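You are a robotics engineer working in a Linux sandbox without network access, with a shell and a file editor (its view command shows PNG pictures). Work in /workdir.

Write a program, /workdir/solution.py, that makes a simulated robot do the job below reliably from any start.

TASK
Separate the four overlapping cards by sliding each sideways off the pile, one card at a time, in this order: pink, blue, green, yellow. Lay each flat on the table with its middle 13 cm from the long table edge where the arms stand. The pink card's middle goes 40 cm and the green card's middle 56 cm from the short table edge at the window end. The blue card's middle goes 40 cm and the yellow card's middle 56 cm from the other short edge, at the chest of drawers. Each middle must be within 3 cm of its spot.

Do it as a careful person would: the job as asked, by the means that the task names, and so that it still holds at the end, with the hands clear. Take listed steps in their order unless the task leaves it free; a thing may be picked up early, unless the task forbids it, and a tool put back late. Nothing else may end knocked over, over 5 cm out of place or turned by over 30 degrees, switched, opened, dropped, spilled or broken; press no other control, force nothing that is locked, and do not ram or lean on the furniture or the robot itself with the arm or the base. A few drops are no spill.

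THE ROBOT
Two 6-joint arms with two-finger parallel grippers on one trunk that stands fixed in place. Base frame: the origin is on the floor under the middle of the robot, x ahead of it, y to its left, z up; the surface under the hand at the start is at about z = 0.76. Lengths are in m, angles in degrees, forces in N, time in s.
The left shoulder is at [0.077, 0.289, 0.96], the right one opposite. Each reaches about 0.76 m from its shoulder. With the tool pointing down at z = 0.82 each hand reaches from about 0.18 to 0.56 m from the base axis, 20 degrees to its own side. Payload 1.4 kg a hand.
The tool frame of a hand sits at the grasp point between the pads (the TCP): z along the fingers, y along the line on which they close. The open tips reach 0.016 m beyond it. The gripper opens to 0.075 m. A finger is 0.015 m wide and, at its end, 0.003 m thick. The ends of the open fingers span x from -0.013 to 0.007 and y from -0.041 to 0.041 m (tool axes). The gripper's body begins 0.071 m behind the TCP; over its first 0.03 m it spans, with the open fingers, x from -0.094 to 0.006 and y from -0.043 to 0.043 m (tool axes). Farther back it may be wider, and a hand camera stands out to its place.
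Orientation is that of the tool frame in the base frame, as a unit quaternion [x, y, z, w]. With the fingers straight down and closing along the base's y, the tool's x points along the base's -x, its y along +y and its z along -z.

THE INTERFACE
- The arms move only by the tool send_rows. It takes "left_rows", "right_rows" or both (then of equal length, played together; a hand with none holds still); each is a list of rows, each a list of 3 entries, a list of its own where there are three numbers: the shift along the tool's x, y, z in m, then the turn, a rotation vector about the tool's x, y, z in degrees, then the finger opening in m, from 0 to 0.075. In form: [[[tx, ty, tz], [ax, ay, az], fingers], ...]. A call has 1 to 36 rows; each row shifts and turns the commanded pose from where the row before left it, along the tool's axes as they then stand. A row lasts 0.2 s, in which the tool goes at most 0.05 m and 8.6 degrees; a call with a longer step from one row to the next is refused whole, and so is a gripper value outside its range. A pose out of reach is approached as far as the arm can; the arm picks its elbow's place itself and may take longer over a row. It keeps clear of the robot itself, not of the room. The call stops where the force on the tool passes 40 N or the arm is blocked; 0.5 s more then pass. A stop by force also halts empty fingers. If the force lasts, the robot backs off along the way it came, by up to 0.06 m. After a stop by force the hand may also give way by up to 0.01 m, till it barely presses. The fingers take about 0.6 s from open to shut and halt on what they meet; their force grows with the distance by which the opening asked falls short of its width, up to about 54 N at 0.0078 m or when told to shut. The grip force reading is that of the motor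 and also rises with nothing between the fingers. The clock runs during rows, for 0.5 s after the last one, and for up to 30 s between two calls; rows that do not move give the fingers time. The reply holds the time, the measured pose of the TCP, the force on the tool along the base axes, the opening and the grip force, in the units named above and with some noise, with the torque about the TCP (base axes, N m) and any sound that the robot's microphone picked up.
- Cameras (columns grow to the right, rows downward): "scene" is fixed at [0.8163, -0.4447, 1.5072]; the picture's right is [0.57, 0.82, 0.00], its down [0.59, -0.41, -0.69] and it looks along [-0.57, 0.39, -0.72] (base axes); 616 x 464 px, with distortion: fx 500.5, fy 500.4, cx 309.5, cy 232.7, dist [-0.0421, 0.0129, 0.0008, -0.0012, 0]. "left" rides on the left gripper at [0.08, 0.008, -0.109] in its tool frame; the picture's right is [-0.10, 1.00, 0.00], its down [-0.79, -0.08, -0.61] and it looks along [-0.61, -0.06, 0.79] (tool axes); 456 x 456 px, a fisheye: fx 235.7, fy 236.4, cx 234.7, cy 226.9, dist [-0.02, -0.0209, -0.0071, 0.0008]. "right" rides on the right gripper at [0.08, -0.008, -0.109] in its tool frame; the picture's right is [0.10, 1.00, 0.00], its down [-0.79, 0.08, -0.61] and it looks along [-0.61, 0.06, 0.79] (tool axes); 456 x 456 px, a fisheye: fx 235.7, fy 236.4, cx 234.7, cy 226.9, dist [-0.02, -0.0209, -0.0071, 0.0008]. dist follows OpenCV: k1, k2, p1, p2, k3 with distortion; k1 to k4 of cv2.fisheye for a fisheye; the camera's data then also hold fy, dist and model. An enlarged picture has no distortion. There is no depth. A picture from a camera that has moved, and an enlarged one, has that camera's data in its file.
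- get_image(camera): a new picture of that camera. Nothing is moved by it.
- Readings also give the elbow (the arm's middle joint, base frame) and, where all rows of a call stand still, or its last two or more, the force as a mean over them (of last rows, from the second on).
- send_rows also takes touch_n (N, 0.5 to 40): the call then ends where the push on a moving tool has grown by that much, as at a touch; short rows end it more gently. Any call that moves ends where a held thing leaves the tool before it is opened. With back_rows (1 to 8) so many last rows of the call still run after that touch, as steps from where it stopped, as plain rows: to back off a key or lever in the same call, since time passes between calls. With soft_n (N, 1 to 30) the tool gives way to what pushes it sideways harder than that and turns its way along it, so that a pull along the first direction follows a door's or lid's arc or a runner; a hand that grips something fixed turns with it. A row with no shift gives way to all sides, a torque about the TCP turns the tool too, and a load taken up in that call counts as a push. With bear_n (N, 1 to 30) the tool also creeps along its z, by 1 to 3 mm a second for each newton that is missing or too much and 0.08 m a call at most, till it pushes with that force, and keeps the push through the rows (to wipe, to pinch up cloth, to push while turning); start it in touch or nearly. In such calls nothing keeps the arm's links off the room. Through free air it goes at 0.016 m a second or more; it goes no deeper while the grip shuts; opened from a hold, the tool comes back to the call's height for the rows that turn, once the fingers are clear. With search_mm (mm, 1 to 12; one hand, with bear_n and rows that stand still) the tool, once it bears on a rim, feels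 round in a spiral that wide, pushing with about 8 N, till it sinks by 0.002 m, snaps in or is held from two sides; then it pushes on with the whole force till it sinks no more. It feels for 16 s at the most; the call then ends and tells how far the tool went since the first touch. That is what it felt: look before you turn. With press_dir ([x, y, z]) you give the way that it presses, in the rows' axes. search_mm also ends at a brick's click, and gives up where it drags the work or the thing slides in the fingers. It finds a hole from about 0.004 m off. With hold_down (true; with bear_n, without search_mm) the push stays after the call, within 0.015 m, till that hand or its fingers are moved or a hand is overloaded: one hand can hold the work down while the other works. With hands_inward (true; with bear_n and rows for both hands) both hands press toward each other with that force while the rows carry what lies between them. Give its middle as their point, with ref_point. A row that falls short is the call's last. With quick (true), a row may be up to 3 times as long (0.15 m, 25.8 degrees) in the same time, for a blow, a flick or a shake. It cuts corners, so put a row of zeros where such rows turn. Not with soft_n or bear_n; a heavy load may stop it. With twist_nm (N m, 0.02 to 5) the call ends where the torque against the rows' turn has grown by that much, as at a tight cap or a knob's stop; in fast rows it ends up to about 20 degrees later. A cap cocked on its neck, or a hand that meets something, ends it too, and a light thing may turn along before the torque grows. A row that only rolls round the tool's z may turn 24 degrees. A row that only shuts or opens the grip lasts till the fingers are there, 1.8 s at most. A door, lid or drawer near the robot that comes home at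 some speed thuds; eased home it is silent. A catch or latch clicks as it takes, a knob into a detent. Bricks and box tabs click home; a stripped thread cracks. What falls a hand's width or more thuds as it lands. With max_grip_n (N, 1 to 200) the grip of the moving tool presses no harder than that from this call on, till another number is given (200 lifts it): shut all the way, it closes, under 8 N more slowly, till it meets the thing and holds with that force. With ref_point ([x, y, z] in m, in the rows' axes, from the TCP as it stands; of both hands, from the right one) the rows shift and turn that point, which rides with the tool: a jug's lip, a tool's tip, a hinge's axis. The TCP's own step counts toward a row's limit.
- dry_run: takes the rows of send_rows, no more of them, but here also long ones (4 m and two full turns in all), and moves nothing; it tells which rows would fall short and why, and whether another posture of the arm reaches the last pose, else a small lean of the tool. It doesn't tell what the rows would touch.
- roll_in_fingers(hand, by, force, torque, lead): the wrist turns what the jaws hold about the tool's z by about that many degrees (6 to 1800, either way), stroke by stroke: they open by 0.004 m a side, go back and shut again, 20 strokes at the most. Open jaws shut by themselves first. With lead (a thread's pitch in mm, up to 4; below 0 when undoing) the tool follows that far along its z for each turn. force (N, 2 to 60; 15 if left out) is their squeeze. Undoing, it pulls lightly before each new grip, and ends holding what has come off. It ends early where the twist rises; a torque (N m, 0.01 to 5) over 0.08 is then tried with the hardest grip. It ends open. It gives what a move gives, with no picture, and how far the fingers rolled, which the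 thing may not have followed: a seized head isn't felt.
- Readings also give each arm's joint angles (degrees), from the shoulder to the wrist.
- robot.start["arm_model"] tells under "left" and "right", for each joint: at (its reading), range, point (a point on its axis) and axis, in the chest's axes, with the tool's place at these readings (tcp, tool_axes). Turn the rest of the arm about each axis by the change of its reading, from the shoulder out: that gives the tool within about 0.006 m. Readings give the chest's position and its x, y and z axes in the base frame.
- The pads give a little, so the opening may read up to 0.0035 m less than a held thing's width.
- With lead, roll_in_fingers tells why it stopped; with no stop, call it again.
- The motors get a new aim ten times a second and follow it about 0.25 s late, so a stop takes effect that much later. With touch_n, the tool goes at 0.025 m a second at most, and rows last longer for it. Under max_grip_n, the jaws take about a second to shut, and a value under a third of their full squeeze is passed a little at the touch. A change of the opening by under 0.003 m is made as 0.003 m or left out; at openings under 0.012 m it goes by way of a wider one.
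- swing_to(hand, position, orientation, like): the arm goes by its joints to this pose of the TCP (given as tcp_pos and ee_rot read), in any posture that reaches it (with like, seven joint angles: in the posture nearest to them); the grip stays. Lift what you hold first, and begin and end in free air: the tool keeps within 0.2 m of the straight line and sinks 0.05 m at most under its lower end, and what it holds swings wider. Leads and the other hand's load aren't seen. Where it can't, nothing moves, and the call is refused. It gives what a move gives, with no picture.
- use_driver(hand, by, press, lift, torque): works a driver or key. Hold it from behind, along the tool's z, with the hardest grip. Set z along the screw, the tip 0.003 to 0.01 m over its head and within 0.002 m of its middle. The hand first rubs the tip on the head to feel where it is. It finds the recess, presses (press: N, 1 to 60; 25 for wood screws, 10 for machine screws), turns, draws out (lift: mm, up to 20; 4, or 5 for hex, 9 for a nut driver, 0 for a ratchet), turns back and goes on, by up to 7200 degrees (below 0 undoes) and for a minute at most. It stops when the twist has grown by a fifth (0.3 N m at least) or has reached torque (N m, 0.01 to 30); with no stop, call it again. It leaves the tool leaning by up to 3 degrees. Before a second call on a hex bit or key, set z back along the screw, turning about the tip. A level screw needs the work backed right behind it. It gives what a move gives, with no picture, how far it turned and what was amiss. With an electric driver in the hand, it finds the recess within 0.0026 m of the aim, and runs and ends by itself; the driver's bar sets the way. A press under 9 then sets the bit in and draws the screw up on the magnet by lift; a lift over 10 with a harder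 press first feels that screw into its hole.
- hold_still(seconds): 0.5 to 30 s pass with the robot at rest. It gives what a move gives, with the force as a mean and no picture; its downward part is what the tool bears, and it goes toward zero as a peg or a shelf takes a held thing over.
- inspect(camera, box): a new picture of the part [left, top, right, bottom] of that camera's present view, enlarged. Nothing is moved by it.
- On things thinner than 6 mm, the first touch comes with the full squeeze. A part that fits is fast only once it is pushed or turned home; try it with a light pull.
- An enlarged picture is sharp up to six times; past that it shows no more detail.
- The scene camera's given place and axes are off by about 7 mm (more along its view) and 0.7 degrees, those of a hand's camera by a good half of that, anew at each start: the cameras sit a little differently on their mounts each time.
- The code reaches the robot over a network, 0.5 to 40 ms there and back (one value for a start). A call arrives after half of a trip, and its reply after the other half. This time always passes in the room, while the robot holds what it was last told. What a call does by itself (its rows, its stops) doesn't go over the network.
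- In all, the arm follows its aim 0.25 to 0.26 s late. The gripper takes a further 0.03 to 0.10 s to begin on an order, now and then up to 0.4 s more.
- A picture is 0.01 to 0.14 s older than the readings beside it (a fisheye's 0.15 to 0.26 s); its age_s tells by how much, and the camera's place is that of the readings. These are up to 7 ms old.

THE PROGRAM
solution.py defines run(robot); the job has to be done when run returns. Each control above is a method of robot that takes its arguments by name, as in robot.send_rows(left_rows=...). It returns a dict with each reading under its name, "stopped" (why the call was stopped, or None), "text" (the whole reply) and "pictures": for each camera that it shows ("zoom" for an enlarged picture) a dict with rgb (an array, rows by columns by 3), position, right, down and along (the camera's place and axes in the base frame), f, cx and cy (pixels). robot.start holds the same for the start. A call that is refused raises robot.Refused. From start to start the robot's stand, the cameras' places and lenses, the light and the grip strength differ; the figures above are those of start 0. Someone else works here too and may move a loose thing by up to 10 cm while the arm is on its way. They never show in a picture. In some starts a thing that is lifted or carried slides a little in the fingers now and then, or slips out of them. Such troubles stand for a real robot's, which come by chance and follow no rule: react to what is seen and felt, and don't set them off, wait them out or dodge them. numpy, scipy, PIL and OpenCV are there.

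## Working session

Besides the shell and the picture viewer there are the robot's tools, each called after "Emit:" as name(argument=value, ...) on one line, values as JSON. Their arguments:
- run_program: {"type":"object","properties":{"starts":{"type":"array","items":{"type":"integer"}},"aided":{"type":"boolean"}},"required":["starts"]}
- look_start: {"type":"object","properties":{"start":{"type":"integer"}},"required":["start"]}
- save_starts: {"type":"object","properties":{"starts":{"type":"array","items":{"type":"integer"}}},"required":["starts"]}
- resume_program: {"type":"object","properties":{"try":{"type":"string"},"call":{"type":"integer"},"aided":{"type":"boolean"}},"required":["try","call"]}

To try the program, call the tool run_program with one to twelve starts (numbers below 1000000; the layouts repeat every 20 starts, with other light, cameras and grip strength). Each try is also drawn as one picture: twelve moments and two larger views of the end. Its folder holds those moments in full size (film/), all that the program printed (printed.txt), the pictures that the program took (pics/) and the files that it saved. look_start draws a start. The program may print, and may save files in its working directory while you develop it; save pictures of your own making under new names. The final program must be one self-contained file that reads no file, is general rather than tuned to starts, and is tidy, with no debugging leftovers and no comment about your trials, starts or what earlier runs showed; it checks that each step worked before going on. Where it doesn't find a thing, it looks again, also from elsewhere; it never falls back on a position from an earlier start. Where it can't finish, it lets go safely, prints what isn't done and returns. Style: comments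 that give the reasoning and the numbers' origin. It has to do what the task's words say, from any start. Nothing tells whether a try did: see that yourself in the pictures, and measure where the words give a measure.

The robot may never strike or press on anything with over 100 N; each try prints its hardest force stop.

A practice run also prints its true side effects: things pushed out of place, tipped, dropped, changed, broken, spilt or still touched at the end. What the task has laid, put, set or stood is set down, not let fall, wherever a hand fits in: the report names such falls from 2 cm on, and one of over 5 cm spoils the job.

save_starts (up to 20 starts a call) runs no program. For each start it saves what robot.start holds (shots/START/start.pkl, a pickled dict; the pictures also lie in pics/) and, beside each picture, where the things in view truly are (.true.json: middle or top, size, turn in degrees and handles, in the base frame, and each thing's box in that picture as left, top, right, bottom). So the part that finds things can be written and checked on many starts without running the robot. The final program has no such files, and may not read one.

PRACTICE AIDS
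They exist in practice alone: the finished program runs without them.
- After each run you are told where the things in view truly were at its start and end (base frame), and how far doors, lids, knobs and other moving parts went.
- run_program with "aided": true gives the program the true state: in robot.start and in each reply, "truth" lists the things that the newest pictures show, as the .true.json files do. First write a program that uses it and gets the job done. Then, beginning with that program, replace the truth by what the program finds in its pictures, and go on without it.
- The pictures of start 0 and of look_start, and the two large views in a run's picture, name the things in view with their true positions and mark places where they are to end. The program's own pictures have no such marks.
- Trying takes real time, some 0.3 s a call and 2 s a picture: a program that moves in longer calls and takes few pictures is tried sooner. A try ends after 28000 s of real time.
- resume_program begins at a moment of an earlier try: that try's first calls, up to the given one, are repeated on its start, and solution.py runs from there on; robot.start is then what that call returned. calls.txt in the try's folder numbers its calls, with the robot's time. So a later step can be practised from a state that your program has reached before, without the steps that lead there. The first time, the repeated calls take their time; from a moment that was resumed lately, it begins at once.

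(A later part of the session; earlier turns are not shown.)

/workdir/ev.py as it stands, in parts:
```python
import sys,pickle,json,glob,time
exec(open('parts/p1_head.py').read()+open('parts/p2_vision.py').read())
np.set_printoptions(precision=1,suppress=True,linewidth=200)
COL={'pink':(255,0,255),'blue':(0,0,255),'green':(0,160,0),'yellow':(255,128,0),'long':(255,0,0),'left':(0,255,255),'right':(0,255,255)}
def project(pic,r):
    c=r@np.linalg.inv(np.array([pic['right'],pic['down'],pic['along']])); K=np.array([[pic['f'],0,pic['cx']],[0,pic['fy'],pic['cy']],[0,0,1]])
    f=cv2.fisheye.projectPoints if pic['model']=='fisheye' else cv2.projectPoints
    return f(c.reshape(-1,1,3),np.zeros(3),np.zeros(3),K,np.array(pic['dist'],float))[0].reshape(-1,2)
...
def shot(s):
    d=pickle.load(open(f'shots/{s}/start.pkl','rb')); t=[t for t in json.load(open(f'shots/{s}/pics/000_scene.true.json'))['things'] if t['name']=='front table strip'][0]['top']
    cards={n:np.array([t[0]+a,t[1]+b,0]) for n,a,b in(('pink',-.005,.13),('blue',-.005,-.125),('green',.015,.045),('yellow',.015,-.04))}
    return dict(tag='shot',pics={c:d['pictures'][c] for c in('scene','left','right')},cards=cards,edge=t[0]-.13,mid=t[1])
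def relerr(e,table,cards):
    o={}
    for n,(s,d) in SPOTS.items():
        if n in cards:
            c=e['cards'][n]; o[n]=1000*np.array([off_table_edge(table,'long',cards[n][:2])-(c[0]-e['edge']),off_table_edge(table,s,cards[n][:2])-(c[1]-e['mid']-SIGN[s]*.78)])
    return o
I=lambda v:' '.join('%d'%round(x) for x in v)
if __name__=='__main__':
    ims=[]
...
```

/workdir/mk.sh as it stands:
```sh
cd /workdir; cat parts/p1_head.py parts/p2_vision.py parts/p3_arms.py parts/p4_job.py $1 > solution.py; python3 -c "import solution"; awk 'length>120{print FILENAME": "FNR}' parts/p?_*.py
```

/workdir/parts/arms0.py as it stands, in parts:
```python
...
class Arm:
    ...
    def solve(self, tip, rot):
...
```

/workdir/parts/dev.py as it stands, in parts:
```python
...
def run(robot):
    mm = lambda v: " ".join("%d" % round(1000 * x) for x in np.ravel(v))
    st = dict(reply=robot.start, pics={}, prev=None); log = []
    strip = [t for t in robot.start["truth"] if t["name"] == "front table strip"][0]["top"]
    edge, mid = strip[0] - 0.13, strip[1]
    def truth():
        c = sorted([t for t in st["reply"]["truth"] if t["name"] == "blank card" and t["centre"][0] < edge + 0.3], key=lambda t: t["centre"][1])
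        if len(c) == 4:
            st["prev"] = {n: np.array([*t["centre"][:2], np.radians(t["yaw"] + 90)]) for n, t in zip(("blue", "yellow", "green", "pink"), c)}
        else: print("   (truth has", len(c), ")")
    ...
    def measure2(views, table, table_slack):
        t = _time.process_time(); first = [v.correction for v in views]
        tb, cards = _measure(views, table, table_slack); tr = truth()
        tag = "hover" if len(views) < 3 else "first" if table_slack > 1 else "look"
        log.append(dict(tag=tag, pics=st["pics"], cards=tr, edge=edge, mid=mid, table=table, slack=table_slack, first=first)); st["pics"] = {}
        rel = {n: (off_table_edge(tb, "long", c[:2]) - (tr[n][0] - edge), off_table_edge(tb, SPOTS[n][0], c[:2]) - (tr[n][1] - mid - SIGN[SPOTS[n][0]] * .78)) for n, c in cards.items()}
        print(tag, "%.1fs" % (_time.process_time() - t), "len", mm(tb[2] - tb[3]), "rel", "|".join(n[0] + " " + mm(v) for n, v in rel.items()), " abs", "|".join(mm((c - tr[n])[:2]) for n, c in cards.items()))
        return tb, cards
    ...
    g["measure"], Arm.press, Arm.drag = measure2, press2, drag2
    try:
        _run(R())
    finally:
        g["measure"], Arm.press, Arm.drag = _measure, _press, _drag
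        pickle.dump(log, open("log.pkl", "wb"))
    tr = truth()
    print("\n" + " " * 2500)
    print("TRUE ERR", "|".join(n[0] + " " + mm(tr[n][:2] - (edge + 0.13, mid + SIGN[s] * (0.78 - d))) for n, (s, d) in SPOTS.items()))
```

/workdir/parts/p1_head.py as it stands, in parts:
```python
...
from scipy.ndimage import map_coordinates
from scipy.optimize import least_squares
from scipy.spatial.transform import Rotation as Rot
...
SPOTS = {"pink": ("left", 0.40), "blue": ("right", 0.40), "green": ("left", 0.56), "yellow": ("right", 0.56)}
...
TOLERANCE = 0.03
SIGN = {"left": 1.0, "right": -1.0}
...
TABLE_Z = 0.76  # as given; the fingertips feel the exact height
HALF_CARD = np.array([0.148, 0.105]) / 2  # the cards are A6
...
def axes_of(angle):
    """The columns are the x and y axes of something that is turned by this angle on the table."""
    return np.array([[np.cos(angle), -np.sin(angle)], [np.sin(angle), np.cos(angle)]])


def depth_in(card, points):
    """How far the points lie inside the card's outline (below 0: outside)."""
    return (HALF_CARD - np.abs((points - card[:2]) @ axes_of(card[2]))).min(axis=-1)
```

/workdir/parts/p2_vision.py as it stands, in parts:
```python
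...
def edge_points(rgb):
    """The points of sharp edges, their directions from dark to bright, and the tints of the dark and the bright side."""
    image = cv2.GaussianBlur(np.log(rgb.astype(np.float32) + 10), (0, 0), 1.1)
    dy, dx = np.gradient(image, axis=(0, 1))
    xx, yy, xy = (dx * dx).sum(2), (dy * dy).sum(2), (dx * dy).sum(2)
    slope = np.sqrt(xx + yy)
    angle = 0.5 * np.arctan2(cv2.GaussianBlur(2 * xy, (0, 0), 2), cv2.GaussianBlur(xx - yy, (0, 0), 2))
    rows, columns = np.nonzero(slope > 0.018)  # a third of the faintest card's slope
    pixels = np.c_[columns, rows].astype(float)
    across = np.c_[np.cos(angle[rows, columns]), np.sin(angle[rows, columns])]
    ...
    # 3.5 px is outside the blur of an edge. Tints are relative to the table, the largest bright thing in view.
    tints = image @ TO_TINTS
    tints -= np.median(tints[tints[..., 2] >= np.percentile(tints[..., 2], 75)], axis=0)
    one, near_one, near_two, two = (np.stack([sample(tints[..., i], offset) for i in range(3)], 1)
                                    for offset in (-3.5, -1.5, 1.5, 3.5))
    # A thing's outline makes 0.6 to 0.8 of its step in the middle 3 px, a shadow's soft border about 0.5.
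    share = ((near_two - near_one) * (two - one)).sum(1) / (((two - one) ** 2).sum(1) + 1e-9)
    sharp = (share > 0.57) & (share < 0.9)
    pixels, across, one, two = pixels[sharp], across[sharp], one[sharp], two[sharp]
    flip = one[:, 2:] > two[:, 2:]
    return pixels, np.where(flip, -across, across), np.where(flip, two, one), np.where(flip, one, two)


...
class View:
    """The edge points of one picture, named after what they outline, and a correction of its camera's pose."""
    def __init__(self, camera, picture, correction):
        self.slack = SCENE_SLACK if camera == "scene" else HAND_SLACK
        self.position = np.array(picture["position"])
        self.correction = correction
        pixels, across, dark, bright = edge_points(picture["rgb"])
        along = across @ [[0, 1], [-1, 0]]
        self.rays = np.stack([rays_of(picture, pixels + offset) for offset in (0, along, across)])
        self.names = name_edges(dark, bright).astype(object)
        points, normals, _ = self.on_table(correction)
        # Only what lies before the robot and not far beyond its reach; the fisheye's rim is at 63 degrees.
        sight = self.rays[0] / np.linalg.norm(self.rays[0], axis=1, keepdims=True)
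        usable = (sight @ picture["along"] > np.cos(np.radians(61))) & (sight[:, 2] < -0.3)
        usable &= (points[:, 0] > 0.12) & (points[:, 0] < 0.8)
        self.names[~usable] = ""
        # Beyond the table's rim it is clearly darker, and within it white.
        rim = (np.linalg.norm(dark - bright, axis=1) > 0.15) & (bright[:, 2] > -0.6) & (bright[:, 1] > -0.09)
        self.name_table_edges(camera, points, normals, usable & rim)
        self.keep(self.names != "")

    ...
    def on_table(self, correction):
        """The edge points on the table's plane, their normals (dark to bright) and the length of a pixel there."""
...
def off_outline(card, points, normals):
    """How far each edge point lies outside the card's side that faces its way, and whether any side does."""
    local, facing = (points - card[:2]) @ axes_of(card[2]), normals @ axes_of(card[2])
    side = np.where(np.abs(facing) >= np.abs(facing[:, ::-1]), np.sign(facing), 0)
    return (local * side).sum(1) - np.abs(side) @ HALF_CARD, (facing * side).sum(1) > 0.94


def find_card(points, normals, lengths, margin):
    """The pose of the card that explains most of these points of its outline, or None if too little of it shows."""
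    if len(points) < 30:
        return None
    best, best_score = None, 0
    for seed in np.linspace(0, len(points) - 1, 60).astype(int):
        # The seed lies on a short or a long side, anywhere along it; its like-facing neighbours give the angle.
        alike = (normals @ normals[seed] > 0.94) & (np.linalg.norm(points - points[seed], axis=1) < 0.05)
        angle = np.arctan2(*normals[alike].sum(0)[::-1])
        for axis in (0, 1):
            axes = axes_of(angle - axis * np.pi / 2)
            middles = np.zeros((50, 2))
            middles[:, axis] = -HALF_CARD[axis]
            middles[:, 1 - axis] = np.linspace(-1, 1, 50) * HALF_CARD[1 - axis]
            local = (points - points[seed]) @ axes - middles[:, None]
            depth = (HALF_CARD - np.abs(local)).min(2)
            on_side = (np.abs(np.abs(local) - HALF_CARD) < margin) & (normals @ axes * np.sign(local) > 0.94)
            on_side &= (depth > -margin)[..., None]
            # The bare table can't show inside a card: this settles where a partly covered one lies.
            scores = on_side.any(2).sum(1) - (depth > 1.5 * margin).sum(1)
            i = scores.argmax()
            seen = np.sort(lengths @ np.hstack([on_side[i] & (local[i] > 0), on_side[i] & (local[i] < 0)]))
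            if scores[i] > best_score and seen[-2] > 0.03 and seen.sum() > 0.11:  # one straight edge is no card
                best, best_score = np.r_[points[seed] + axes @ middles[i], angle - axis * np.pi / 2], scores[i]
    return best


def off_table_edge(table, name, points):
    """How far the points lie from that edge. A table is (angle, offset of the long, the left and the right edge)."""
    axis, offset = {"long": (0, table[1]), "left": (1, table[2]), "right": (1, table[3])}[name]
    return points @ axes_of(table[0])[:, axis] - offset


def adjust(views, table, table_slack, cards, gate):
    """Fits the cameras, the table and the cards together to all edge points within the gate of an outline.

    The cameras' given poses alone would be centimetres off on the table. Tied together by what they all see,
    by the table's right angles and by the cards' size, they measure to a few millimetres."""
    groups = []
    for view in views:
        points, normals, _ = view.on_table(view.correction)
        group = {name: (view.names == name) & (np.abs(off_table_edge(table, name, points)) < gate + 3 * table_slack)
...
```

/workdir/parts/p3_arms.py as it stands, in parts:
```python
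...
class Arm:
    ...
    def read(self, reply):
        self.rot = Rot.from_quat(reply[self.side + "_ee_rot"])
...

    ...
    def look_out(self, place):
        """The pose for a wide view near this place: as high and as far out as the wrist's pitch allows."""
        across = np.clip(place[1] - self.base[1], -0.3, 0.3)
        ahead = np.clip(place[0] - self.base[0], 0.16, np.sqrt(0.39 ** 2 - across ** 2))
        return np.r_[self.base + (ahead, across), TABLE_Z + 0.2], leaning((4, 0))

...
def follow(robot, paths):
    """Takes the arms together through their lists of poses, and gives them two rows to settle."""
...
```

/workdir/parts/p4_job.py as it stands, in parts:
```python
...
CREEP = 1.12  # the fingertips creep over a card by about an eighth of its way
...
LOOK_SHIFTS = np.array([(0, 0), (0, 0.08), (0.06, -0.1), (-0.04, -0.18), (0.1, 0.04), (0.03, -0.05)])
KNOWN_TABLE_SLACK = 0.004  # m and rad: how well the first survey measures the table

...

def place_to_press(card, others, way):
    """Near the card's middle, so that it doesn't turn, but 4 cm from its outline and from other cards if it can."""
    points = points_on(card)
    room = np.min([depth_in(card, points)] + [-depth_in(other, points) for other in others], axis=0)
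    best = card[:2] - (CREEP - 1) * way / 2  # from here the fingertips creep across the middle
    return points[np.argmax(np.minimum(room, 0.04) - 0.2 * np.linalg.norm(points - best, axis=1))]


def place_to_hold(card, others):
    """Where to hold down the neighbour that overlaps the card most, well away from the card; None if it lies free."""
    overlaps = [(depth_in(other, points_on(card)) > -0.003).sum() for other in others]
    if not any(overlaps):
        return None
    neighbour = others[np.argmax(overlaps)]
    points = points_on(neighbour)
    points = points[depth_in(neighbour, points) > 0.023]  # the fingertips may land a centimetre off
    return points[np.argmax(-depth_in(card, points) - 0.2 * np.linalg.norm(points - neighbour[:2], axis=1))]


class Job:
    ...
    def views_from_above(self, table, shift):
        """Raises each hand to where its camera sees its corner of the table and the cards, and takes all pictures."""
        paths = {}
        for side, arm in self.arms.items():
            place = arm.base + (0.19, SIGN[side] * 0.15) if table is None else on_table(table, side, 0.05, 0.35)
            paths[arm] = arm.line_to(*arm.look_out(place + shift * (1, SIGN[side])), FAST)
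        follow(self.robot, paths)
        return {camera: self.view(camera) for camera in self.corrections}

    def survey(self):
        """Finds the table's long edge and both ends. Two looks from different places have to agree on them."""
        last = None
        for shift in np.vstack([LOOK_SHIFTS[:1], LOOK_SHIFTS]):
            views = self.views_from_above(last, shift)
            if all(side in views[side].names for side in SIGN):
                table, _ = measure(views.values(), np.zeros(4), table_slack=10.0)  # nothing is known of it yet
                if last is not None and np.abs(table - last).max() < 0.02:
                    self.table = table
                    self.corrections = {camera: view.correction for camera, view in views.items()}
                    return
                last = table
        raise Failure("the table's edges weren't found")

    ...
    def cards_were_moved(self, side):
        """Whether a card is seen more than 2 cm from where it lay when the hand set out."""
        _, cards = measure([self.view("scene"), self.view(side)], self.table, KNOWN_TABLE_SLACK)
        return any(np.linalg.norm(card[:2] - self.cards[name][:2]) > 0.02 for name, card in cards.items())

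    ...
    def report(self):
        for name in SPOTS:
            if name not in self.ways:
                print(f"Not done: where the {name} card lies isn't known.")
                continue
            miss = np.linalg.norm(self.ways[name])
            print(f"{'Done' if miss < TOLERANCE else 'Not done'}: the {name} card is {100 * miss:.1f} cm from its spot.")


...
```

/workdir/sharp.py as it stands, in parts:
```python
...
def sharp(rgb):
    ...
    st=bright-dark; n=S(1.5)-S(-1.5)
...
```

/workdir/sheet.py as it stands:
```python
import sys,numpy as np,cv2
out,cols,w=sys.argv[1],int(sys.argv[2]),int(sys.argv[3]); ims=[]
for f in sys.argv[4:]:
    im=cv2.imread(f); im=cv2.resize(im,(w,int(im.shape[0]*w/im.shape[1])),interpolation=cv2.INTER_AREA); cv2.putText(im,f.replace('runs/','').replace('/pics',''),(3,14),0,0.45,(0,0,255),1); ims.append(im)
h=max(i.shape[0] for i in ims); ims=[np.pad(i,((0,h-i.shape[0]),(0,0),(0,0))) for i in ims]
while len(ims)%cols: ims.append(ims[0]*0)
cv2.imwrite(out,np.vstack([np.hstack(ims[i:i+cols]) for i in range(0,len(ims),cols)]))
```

```bash
cd /workdir && python3 - <<'E'
s=open('parts/p4_job.py').read()
def rep(a,b):
    global s
    assert s.count(a)==1,a
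    s=s.replace(a,b)
rep('''def place_to_press(''','''def room_on(card, others, points):
    """How far the points lie inside the card and outside all other cards."""
    return np.min([depth_in(card, points)] + [-depth_in(other, points) for other in others if other is not card], 0)


def place_to_press(''')
rep('''    room = np.min([depth_in(card, points)] + [-depth_in(other, points) for other in others], axis=0)
    best = card[:2] - (CREEP - 1) * way / 2  # from here the fingertips creep across the middle
    return points[np.argmax(np.minimum(room, 0.04) - 0.2 * np.linalg.norm(points - best, axis=1))]
''','''    room = np.minimum(room_on(card, others, points), 0.04)
    best = card[:2] - (CREEP - 1) * way / 2  # from here the fingertips creep across the middle
    return points[np.argmax(room - 0.2 * np.linalg.norm(points - best, axis=1))]
''')
rep('''    points = points[depth_in(neighbour, points) > 0.023]  # the fingertips may land a centimetre off
    return points[np.argmax(-depth_in(card, points) - 0.2 * np.linalg.norm(points - neighbour[:2], axis=1))]
''','''    room = np.minimum(room_on(neighbour, others, points), 0.018)  # the fingertips may land a centimetre off
    away = -depth_in(card, points)
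    return points[np.argmax(2 * room + away - 0.2 * np.linalg.norm(points - neighbour[:2], axis=1))]
''')
rep('more than 2 cm from where','more than 2.5 cm from where'); rep('[:2]) > 0.02 for','[:2]) > 0.025 for')
rep('''            print(f"{'Done' if miss < TOLERANCE else 'Not done'}: the {name} card is {100 * miss:.1f} cm from its spot.")
''','''            verdict = "Done" if miss < TOLERANCE else "Not done"
            print(f"{verdict}: the {name} card is {100 * miss:.1f} cm from its spot.")
''')
open('parts/p4_job.py','w').write(s)
s=open('parts/p2_vision.py').read()
rep('The points of sharp edges, their directions from dark to bright, and the tints of the dark and the bright side.','The points of sharp edges, their directions from dark to bright, and the tints of the dark and bright side.')
open('parts/p2_vision.py','w').write(s)
E
sh mk.sh parts/dev.py
```

```text
(no output)
```

Emit:
run_program(starts=[6,7,2], aided=true)

```text
start 6: the program ran to its end; ended at 34 s after 25 calls; force stops 0; side effects: none; picture: runs/009_start6/film.png
truly, at the start (base frame, m): blank card middle [0.39, 0.18, 0.76], turned -90.0 degrees; front table strip top [0.395, 0.05, 0.76], turned -90.0 degrees; blank card middle [0.39, -0.075, 0.761], turned -90.0 degrees; blank card middle [0.41, 0.095, 0.761], turned -90.0 degrees; blank card middle [0.41, 0.01, 0.761], turned -90.0 degrees; label strip middle [0.542, -0.387, 0.76], its own corners [[0.545, -0.35, 0.761], [0.53, -0.422, 0.761], [0.539, -0.424, 0.761], [0.554, -0.352, 0.761]], 100% lying open; blending brush middle [0.675, -0.129, 0.772], turned 9.0 degrees; blending brush middle [0.678, -0.194, 0.772], turned -1.0 degrees; blending brush middle [0.676, -0.223, 0.772], turned 1.0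 degrees; blending brush middle [0.687, -0.16, 0.772], turned -5.0 degrees; label strip middle [0.574, -0.402, 0.761], its own corners [[0.565, -0.368, 0.762], [0.574, -0.437, 0.762], [0.583, -0.436, 0.762], [0.574, -0.367, 0.762]], 100% lying open; blending brush middle [0.679, -0.253, 0.772], turned 5.0 degrees; label strip middle [0.602, -0.391, 0.761], its own corners [[0.603, -0.356, 0.762], [0.592, -0.425, 0.763], [0.601, -0.426, 0.763], [0.612, -0.357, 0.762]], 100% lying open; blending brush middle [0.672, -0.279, 0.772], turned 4.0 degrees; blending brush middle [0.694, -0.303, 0.772], turned 7.0 degrees; label strip middle [0.63, -0.413, 0.76], its own corners [[0.616, -0.378, 0.761], [0.635, -0.451, 0.761], [0.643, -0.448, 0.761], [0.625, -0.376, 0.761]], 100% lying open
truly, at the end (base frame, m): blank card middle [0.39, 0.18, 0.76], turned -90.0 degrees; front table strip top [0.395, 0.05, 0.76], turned -90.0 degrees; blank card middle [0.39, -0.075, 0.761], turned -90.0 degrees; blank card middle [0.41, 0.095, 0.761], turned -90.0 degrees; blank card middle [0.41, 0.01, 0.761], turned -90.0 degrees; blending brush middle [0.675, -0.129, 0.772], turned 9.0 degrees; blending brush middle [0.687, -0.16, 0.772], turned -5.0 degrees; blending brush middle [0.678, -0.194, 0.772], turned -1.0 degrees; label strip middle [0.542, -0.387, 0.76], its own corners [[0.545, -0.35, 0.761], [0.53, -0.422, 0.761], [0.539, -0.424, 0.761], [0.554, -0.352, 0.761]], 100% lying open
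truly, parts that move: loose clip tongue turns from 0 (shut) to 28 (open) degrees: -0 at the start, -0 to -0 on the way, -0 at the end
                                                                                                                                                                                                                                                                                                                                                                                                                                                                                                                                                                                                                                                                                                                                                                                                                                                                                                                                                                                                                                                                                                                                                                                                                                                                                                                                                                                                                                                                                                                                                                                                                                                                                                                                                                                                                                                                                                                                                                                                                                                                                                                                                                                                                                                                                                                                                        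                                                                                                                                                                                            
TRUE ERR p -5 -250|b -5 255|g 15 -175|y 15 180

start 7: the program ran to its end; ended at 22 s after 28 calls; force stops 0; side effects: none; picture: runs/009_start7/film.png
truly, at the start (base frame, m): blank card middle [0.49, 0.08, 0.76], turned -90.0 degrees; front table strip top [0.495, -0.05, 0.76], turned -90.0 degrees; blank card middle [0.49, -0.175, 0.761], turned -90.0 degrees; blank card middle [0.51, -0.005, 0.761], turned -90.0 degrees; blank card middle [0.51, -0.09, 0.761], turned -90.0 degrees
truly, at the end (base frame, m): blank card middle [0.49, 0.08, 0.76], turned -90.0 degrees; front table strip top [0.495, -0.05, 0.76], turned -90.0 degrees; blank card middle [0.49, -0.175, 0.761], turned -90.0 degrees; blank card middle [0.51, -0.005, 0.761], turned -90.0 degrees; blank card middle [0.51, -0.09, 0.761], turned -90.0 degrees; blank card middle [0.75, 0.465, 0.76], turned -86.0 degrees; blending brush middle [0.821, 0.342, 0.772], turned -1.0 degrees
                                                                                                                                                                                                                                                                                                                                                                                                                                                                                                                                                                                                                                                                                                                                                                                                                                                                                                                                                                                                                                                                                                                                                                                                                                                  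                                                                                                                                                                                                                                                                                                                                                                                                                                                                                                                                                                                                                                                                                                                                                                                                                                                                                                                                                                                                                                                                                                                                                                                                                                                                                                  
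TRUE ERR p -5 -250|b -5 255|g 15 -175|y 15 180

start 2: the program ran to its end; ended at 10 s after 5 calls; force stops 0; side effects: none; picture: runs/009_start2/film.png
truly, at the start (base frame, m): blank card middle [0.34, 0.13, 0.76], turned -90.0 degrees; front table strip top [0.345, 0.0, 0.76], turned -90.0 degrees; blank card middle [0.34, -0.125, 0.761], turned -90.0 degrees; blank card middle [0.36, 0.045, 0.761], turned -90.0 degrees; blank card middle [0.36, -0.04, 0.761], turned -90.0 degrees; blending brush middle [0.625, -0.179, 0.772], turned 9.0 degrees; label strip middle [0.492, -0.437, 0.76], its own corners [[0.495, -0.4, 0.761], [0.48, -0.472, 0.761], [0.489, -0.474, 0.761], [0.504, -0.402, 0.761]], 100% lying open; first lower clip tongue middle [0.704, 0.134, 0.776], turned to -0.0 degrees (shut 0.0, open 28.0); blending brush middle [0.628, -0.244, 0.772], turned -1.0 degrees; second lower clip tongue middle [0.705, 0.095, 0.776], turned to -0.0 degrees (shut 0.0, open 28.0); blending brush middle [0.637, -0.21, 0.772], turned -5.0 degrees; third lower clip tongue middle [0.705, 0.055, 0.776], turned to -0.0 degrees (shut 0.0, open 28.0); blending brush middle [0.626, -0.273, 0.772], turned 1.0 degrees; blending brush middle [0.666, 0.276, 0.772], turned -11.0 degrees
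truly, at the end (base frame, m): blank card middle [0.34, 0.13, 0.76], turned -90.0 degrees; front table strip top [0.345, 0.0, 0.76], turned -90.0 degrees; blank card middle [0.34, -0.125, 0.761], turned -90.0 degrees; blank card middle [0.36, 0.045, 0.761], turned -90.0 degrees; blank card middle [0.36, -0.04, 0.761], turned -90.0 degrees
truly, parts that move: first lower clip tongue turns from 0 (shut) to 28 (open) degrees: -0 at the start, -0 to -0 on the way, -0 at the end; second lower clip tongue turns from 0 (shut) to 28 (open) degrees: -0 at the start, -0 to -0 on the way, -0 at the end; third lower clip tongue turns from 0 (shut) to 28 (open) degrees: -0 at the start, -0 to -0 on the way, -0 at the end
                                                                                                                                                                                                                                                                                                                                                                                                                                                                                                                                                                                                                                                                                                                                                                                                                                                                                                                                                                                                                                                                                                                                                                                                                                                                                                                                                                                                                                                                                                                                                                                                                                                                                                                                          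                                                                                                                                                                                                                                                                                                                                                                                                                                                                                                                                                                                                                                                                                                                                                                                                          
TRUE ERR p -5 -250|b -5 255|g 15 -175|y 15 180
```

```bash
cd /workdir && for s in 6 7 2; do echo == $s; grep -v '^ *$' runs/009_start$s/printed.txt | grep -v "Not done" | cut -c1-200; done; sed -i 's/    print("\\n" + " " \* 2500)\n//' parts/dev.py; cat runs/009_start2/calls.txt; python3 sheet.py v/a.png 4 380 $(for s in 2 6; do ls runs/009_start$s/pics/*left.png | head -2 | tail -1;  ls runs/009_start$s/pics/*right.png | head -2 | tail -1; done) $(ls runs/009_start7/pics/*t.png | head -8)
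```

```text
== 6
first 3.9s len 1530 rel p 0 11|b -1 -18|g -1 10|y -1 8  abs -4 0|-2 1|-4 -1|-4 27
first 4.4s len 1549 rel p 1 16|b 0 5|g 0 15|y 0 6  abs -2 -3|-1 -3|-3 -4|-2 -2
first 4.0s len 1546 rel p 0 2|b -1 -11|g -1 2|y -1 -11  abs 1 10|-1 10|0 9|-1 10
first 4.1s len 3 rel p -4 838|b -4 -726|g -3 838|y -2 -723  abs -32 1|-38 -7|-33 0|-35 -4
The job was given up: stopped in row 12 (left hand): the arm was blocked (arm near the other arm); the commanded pose is now the measured one
TRUE ERR p -5 -250|b -5 255|g 15 -175|y 15 180
== 7
first 4.8s len 725 rel p 0 6|b -1 -829|g -1 6|y -1 -829  abs 4 -2|2 -2|2 -1|2 -1
The job was given up: the table's edges weren't found
TRUE ERR p -5 -250|b -5 255|g 15 -175|y 15 180
== 2
first 4.5s len 4 rel p -3 739|b -3 -821|g -3 737|y -3 -818  abs -25 -38|-24 -41|-25 -39|-24 -37
The job was given up: a pose is out of reach
TRUE ERR p -5 -250|b -5 255|g 15 -175|y 15 180
1 2.9 s send_rows
2 3.0 s get_image
3 3.1 s get_image
4 3.2 s get_image
5 10.5 s send_rows
```

View /workdir/v/a.png

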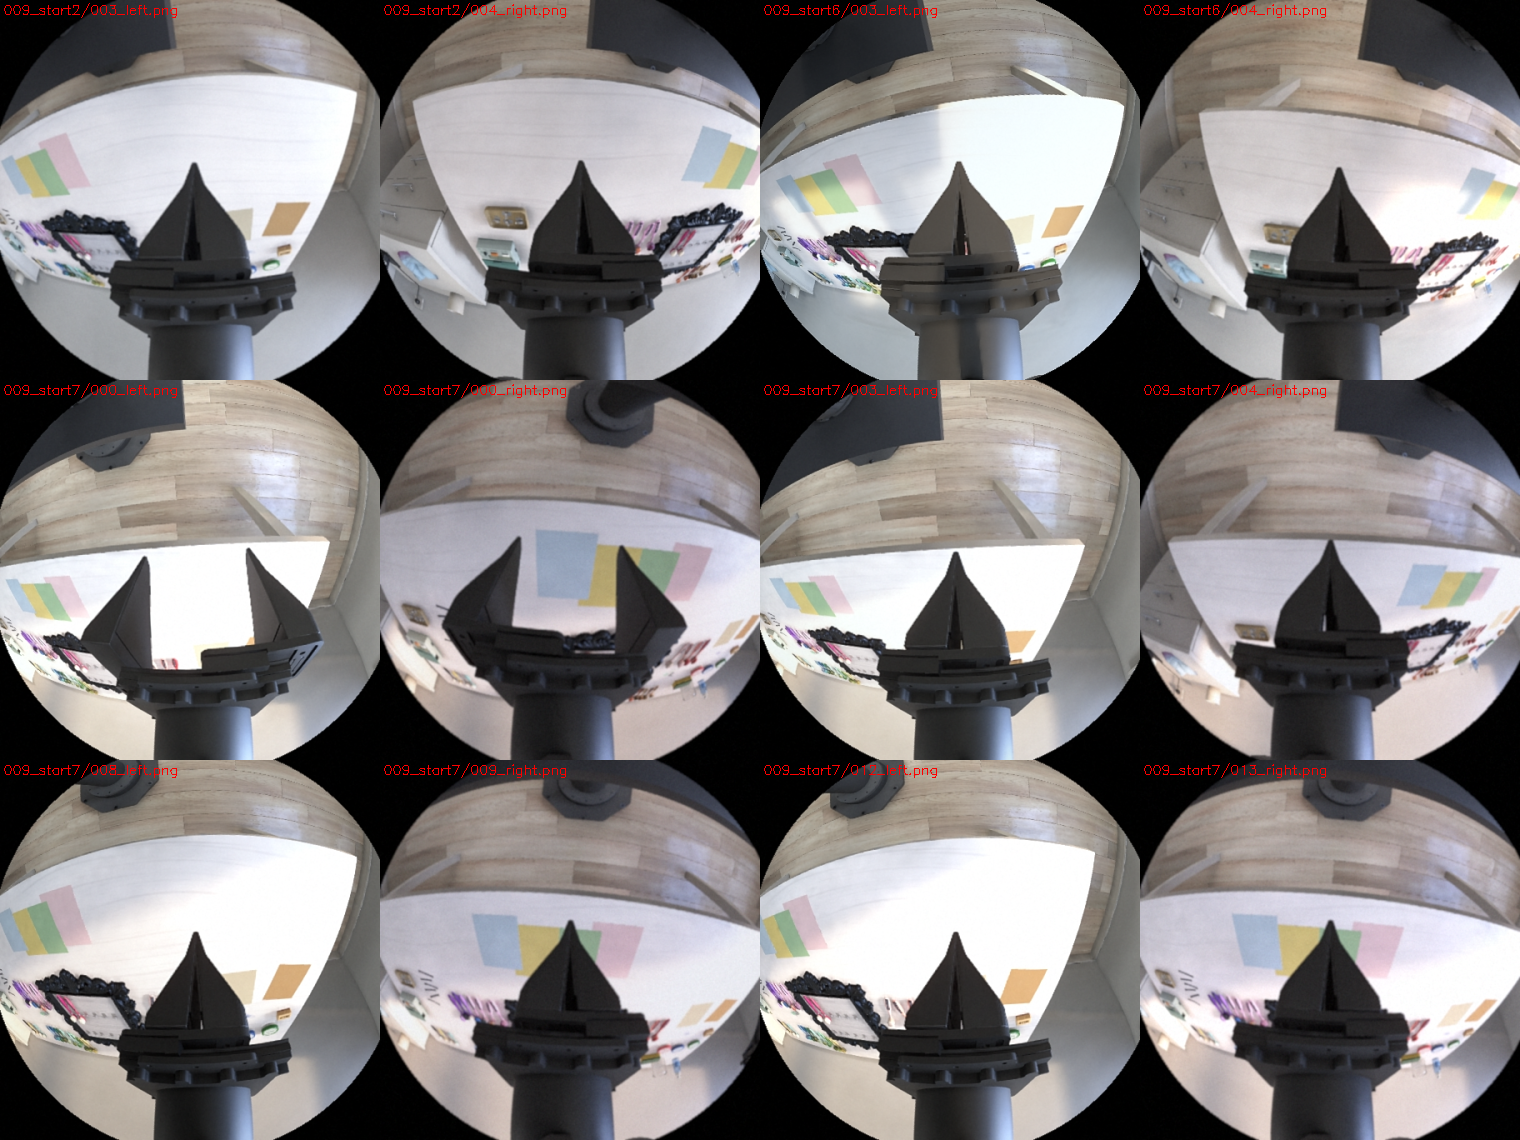

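```bash
cd /workdir && python3 - <<'E'
s=open('parts/p2_vision.py').read()
def rep(a,b):
    global s
    assert s.count(a)==1,a
    s=s.replace(a,b)
i=s.index('def adjust(')
s=s[:i]+'''def first_guess_of_table(views):
    """A table square to the robot, with its edges where the views show them."""
    points, _, _, names = gather(views)
    return np.r_[0, np.median(points[names == "long", 0]), [np.median(points[names == side, 1]) for side in SIGN]]


def gather(views):
    """The edge points of all views on the table, with their normals, pixel lengths and names."""
    return [np.concatenate(part) for part in zip(*((*view.on_table(view.correction), view.names) for view in views))]


def adjust(views, table, table_slack, cards, gate):
    """Fits the cameras, the table and the cards together to all edge points within the gate of an outline.

    The cameras' given poses alone would be centimetres off on the table. Tied together by what they all see,
    by the table's right angles and by the cards' size, they measure to a few millimetres."""
    groups = []
    for view in views:
        points, normals, _ = view.on_table(view.correction)
        group = {name: (view.names == name) & (np.abs(off_table_edge(table, name, points)) < gate + 3 * table_slack)
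                 for name in ("long", *SIGN)}
        for name, card in cards.items():
            off, faces = off_outline(card, points, normals)
            group[name] = (view.names == name) & faces & (np.abs(off) < gate) & (depth_in(card, points) > -gate)
        groups.append({name: np.flatnonzero(mask) for name, mask in group.items()})

    def unpack(values):
        poses, corrections = np.split(values[4:], [3 * len(cards)])
        return values[:4], dict(zip(cards, poses.reshape(-1, 3))), corrections.reshape(-1, 6)

    def misfit(values):
        """How many pixels each edge point lies off its outline."""
        new_table, new_cards, corrections = unpack(values)
        parts = []
        for view, group, correction in zip(views, groups, corrections):
            points, normals, pixel = view.on_table(correction)
            parts += [(off_outline(new_cards[name], points[own], normals[own])[0] if name in cards
                       else off_table_edge(new_table, name, points[own])) / pixel[own] for name, own in group.items()]
        return np.concatenate(parts)

    # Gauss-Newton steps. What the pictures leave open stays near what was expected, within its slack.
    expected = np.concatenate([table, *cards.values(), np.zeros(6 * len(views))])
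    slack = np.concatenate([[table_slack] * 4, [0.1] * 3 * len(cards), *(view.slack for view in views)])
    values = np.concatenate([table, *cards.values(), *(view.correction for view in views)])
    for scatter in (16, 8, 4, 2, 1, 1):  # px: points much farther off than this are strays, and hardly count
        off, rates = misfit(values), approx_fprime(values, misfit, 1e-6).reshape(-1, len(values))
        weighted = rates.T / (1 + (off / scatter) ** 2)
        values -= np.linalg.solve(weighted @ rates + np.diag(slack ** -2),
                                  weighted @ off + (values - expected) / slack ** 2)
    table, cards, corrections = unpack(values)
    for view, correction in zip(views, corrections):
        view.correction = correction
    return table, cards


def measure(views, expected_table, table_slack):
    """The table and the cards in these views. Finding and fitting take turns, as the views come to agree."""
    for margin, gate in ((0.008, 0.06), (0.005, 0.012), (0.004, 0.005)):
        *seen, names = gather(views)
        cards = {name: find_card(*(part[names == name] for part in seen), margin) for name in SPOTS}
        cards = {name: card for name, card in cards.items() if card is not None}
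        table, cards = adjust(views, expected_table, table_slack, cards, gate)
    return table, cards
'''
rep('''"""The points of sharp edges, their directions from dark to bright, and the tints of the dark and bright side."""''','''"""Edge points, their directions from dark to bright, the tints of both sides, and whether they are sharp."""''')
rep('''    pixels, across, one, two = pixels[sharp], across[sharp], one[sharp], two[sharp]
''','')
rep("np.where(flip, one, two)\n","np.where(flip, one, two), sharp\n")
rep("pixels, across, dark, bright = edge_points","pixels, across, dark, bright, sharp = edge_points")
rep("self.names[~usable] = \"\"","self.names[~(usable & sharp)] = \"\"")
open('parts/p2_vision.py','w').write(s)
s=open('parts/p1_head.py').read()
rep("import least_squares","import approx_fprime")
open('parts/p1_head.py','w').write(s)
s=open('parts/p4_job.py').read()
rep("table, _ = measure(views.values(), np.zeros(4), table_slack=10.0)  # nothing is known of it yet","table, _ = measure(views.values(), first_guess_of_table(views.values()), GUESSED_TABLE_SLACK)")
rep("KNOWN_TABLE_SLACK = 0.004  # m and rad: how well the first survey measures the table","GUESSED_TABLE_SLACK, KNOWN_TABLE_SLACK = 0.2, 0.004  # m and rad: before and after the survey")
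rep("side, 0.05, 0.35)","side, 0.08, 0.34)")
rep('''        follow(self.robot, paths)
        return {camera''','''        with suppress(Hindered):  # pictures from where the hands have got to may do as well
            follow(self.robot, paths)
        return {camera''')
open('parts/p4_job.py','w').write(s)
s=open('parts/p3_arms.py').read()
rep("across = np.clip(place[1] - self.base[1], -0.3, 0.3)","across = SIGN[self.side] * np.clip(SIGN[self.side] * (place[1] - self.base[1]), -0.15, 0.3)")
open('parts/p3_arms.py','w').write(s)
s=open('parts/dev.py').read()
rep('table_slack > 1','table_slack > 0.1'); rep('''    print("\\n" + " " * 2500)\n''','')
s=s.replace('    mm = lambda','    import builtins\n    out = open("dev.txt", "w"); print = lambda *a: (builtins.print(*a, file=out), out.flush())\n    mm = lambda').replace('    print("TRUE ERR"','    builtins.print("TRUE ERR"')
open('parts/dev.py','w').write(s)
s=open('ev.py').read()
s=s[:s.index("if __name__")]+'''def redo(e):
    views=[View(c,p,f) for (c,p),f in zip(e['pics'].items(),e.get('first',np.zeros((3,6))))]
    if e['tag']=='first' or 'table' not in e:
        if all(any(n in v.names for v in views) for n in SIGN): t,sl=first_guess_of_table(views),0.2
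        else: t,sl=np.array([0,e['edge'],e['mid']+.78,e['mid']-.78]),0.004
    else: t,sl=e['table'],e['slack']
    return (views,)+measure(views,t,sl)
if __name__=='__main__':
    for f in sorted(glob.glob(sys.argv[1])):
        log=pickle.load(open(f,'rb')); looks=[e for e in log if e['tag']!='hover']
        for e in looks[:3]:
            t=time.process_time(); views,table,cards=redo(e)
            print(f[5:-8],e['tag'],[[n[0] for n in('long','left','right') if n in v.names] for v in views[1:]],'%.1fs'%(time.process_time()-t),'len',round(1000*(table[2]-table[3])),'rel',[I(v) for v in relerr(e,table,cards).values()],'abs',I(1000*(cards['pink']-e['cards']['pink'])[:2]))
'''
open('ev.py','w').write(s)
E
python3 -c "import scipy;print(scipy.__version__)"; python3 ev.py 'runs/00[79]*/log.pkl'
```

```text
1.16.1
007_start1 first [['l'], ['l', 'r']] 3.4s len 1560 rel ['0 -1', '0 0', '0 -1', '0 0'] abs -3 -1
007_start1 look [['l', 'l'], ['l', 'r']] 3.4s len 1559 rel ['0 4', '-1 2', '-1 4', '-1 3'] abs -7 0
007_start1 look [['l', 'l'], ['l', 'r']] 3.9s len 1562 rel ['0 1', '0 3', '0 2', '0 4'] abs -7 0
007_start2 first [['l'], ['l']] 2.9s len 1560 rel ['0 -4', '0 -4', '0 -5', '0 -3'] abs 0 -5
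007_start2 look [['l', 'l'], ['l', 'r']] 3.2s len 1563 rel ['0 2', '-1 4', '-1 2', '-1 5'] abs -2 -1
007_start2 look [['l', 'l'], ['l', 'r']] 3.7s len 1567 rel ['0 -2', '-1 5', '-1 -2', '-1 6'] abs -2 -3
007_start6 first [['l'], ['l', 'r']] 3.0s len 1560 rel ['-1 -4', '-1 -4', '-1 -4', '-1 18'] abs -1 -4
007_start6 look [['l', 'l'], ['l', 'r']] 3.2s len 1558 rel ['-1 6', '-1 3', '-1 5', '-1 26'] abs 0 -3
007_start6 look [['l', 'l'], ['l', 'r']] 3.8s len 1559 rel ['-1 3', '-1 1', '-1 3', '-1 2'] abs -1 -3
007_start7 first [['l', 'l'], ['l']] 3.8s len 1559 rel ['0 0', '-1 -1', '-1 1', '-1 0'] abs 1 -2
007_start7 look [['l', 'l'], ['l', 'r']] 3.8s len 1557 rel ['-1 3', '-1 -1', '-1 3', '-1 0'] abs 4 -3
007_start7 look [['l', 'l'], ['l', 'r']] 4.5s len 1561 rel ['-1 1', '-1 1', '-1 1', '-1 2'] abs 3 -1
009_start2 first [['l', 'l'], ['l', 'r']] 3.1s len 1562 rel ['0 0', '0 1', '0 0', '0 3'] abs -3 -3
009_start6 first [['l', 'l'], ['l', 'r']] 3.0s len 1528 rel ['0 13', '-1 -19', '0 12', '-1 7'] abs -5 0
009_start6 first [['l', 'l'], ['l', 'r']] 3.3s len 1552 rel ['0 13', '-1 5', '-1 12', '-1 6'] abs -1 -3
009_start6 first [['l', 'l'], ['l', 'r']] 3.1s len 1543 rel ['0 11', '-1 -5', '-1 10', '-1 -5'] abs -2 -1
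009_start7 first [['l', 'l'], ['l', 'r']] 3.6s len 1550 rel ['0 2', '0 -8', '0 2', '0 -8'] abs -1 -6
```

```bash
cd /workdir; cat > show.py <<'E'
from ev import *
def show(e,scale=3):
    views,table,cards=redo(e); out=[]
    for (c,pic),v in zip(e['pics'].items(),views):
        # rectified picture of the strip with the named points and the fitted cards
        ys=np.arange(e['mid']-.5,e['mid']+.5,0.0007); xs=np.arange(e['edge']-.02,e['edge']+.27,0.0007)
        P=np.stack(list(np.meshgrid(xs,ys,indexing='ij'))+[np.full((len(xs),len(ys)),TABLE_Z)],-1).reshape(-1,3)
        r=(P-v.position-v.correction[:3])@Rot.from_rotvec(v.correction[3:]).as_matrix()
        m=project(pic,r).reshape(len(xs),len(ys),2).astype(np.float32); m[(r@pic['along']<0.3*np.linalg.norm(r,axis=1)).reshape(m.shape[:2])]=-9
        im=cv2.remap(pic['rgb'],m,None,cv2.INTER_LINEAR)
        px=lambda p:np.round((p[...,::-1]-(ys[0],xs[0]))/0.0007).astype(int)
        for p,n in zip(px(v.on_table(v.correction)[0]),v.names): cv2.circle(im,tuple(p.tolist()),1,COL[n],-1)
        for n,cd in cards.items(): cv2.polylines(im,[px((np.array([[1,1],[1,-1],[-1,-1],[-1,1]])*HALF_CARD)@axes_of(cd[2]).T+cd[:2])],True,(0,0,0))
        out.append(im)
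    print(e['tag'],[(n,I(v)) for n,v in relerr(e,table,cards).items()])
    return np.vstack(out)
if __name__=='__main__':
    e=pickle.load(open(sys.argv[1],'rb'))[int(sys.argv[2])] if len(sys.argv)>2 else shot(sys.argv[1])
    cv2.imwrite('v/a.png',show(e)[...,::-1])
E
python3 show.py runs/007_start6/log.pkl 1
```

```text
look [('pink', '-1 6'), ('blue', '-1 3'), ('green', '-1 5'), ('yellow', '-1 26')]
```

View /workdir/v/a.png

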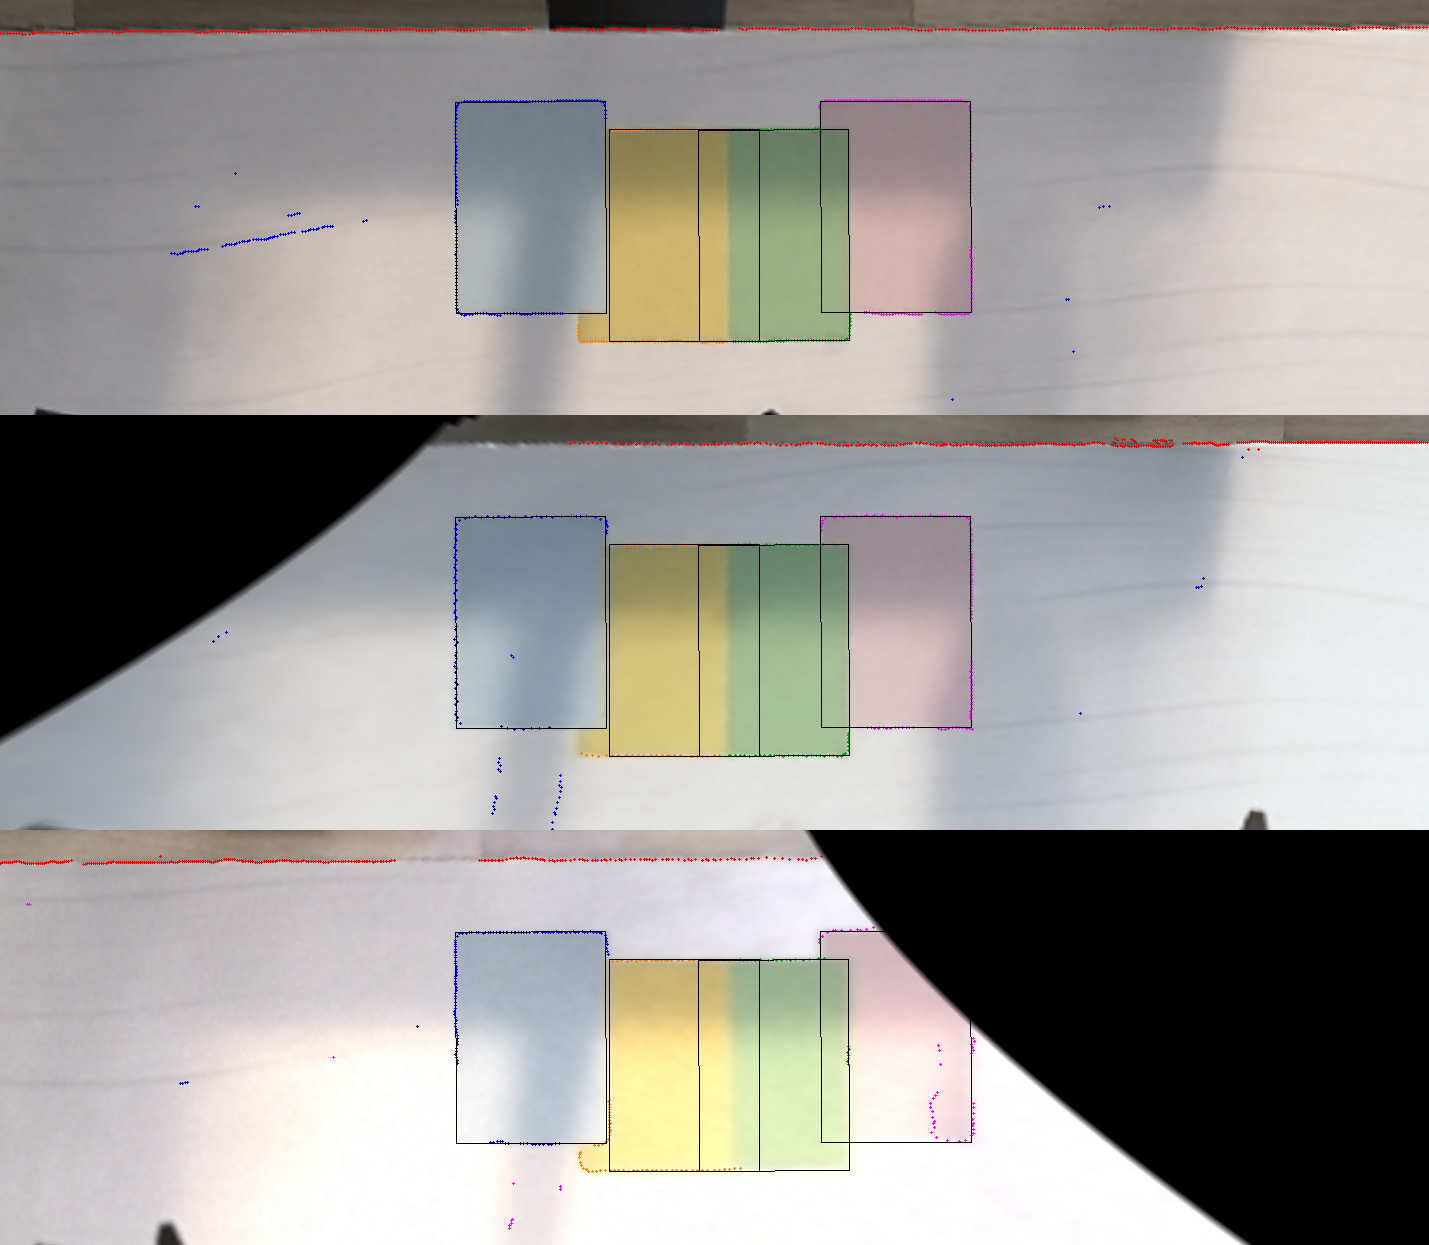

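```bash
cd /workdir && python3 - <<'E'
s=open('parts/p2_vision.py').read()
a='''            # The bare table can't show inside a card: this settles where a partly covered one lies.
            scores = on_side.any(2).sum(1) - (depth > 1.5 * margin).sum(1)
'''
assert a in s
s=s.replace(a,'''            scores = on_side.any(2).sum(1)
''')
open('parts/p2_vision.py','w').write(s)
E
python3 ev.py 'runs/00[79]_start6/log.pkl'; sh mk.sh parts/dev.py
```

```text
007_start6 first [['l'], ['l', 'r']] 3.2s len 1560 rel ['-1 -4', '-1 -4', '-1 -4', '-1 -3'] abs -1 -4
007_start6 look [['l', 'l'], ['l', 'r']] 3.3s len 1558 rel ['-1 6', '-1 4', '-1 5', '-1 4'] abs 0 -3
007_start6 look [['l', 'l'], ['l', 'r']] 4.0s len 1559 rel ['-1 3', '-1 1', '-1 3', '-1 2'] abs -1 -3
009_start6 first [['l', 'l'], ['l', 'r']] 3.1s len 1528 rel ['0 13', '-1 -19', '0 12', '-1 7'] abs -5 0
009_start6 first [['l', 'l'], ['l', 'r']] 3.3s len 1552 rel ['0 13', '-1 5', '-1 12', '-1 6'] abs -1 -3
009_start6 first [['l', 'l'], ['l', 'r']] 3.2s len 1543 rel ['0 11', '-1 -5', '-1 10', '-1 -5'] abs -2 -1
```

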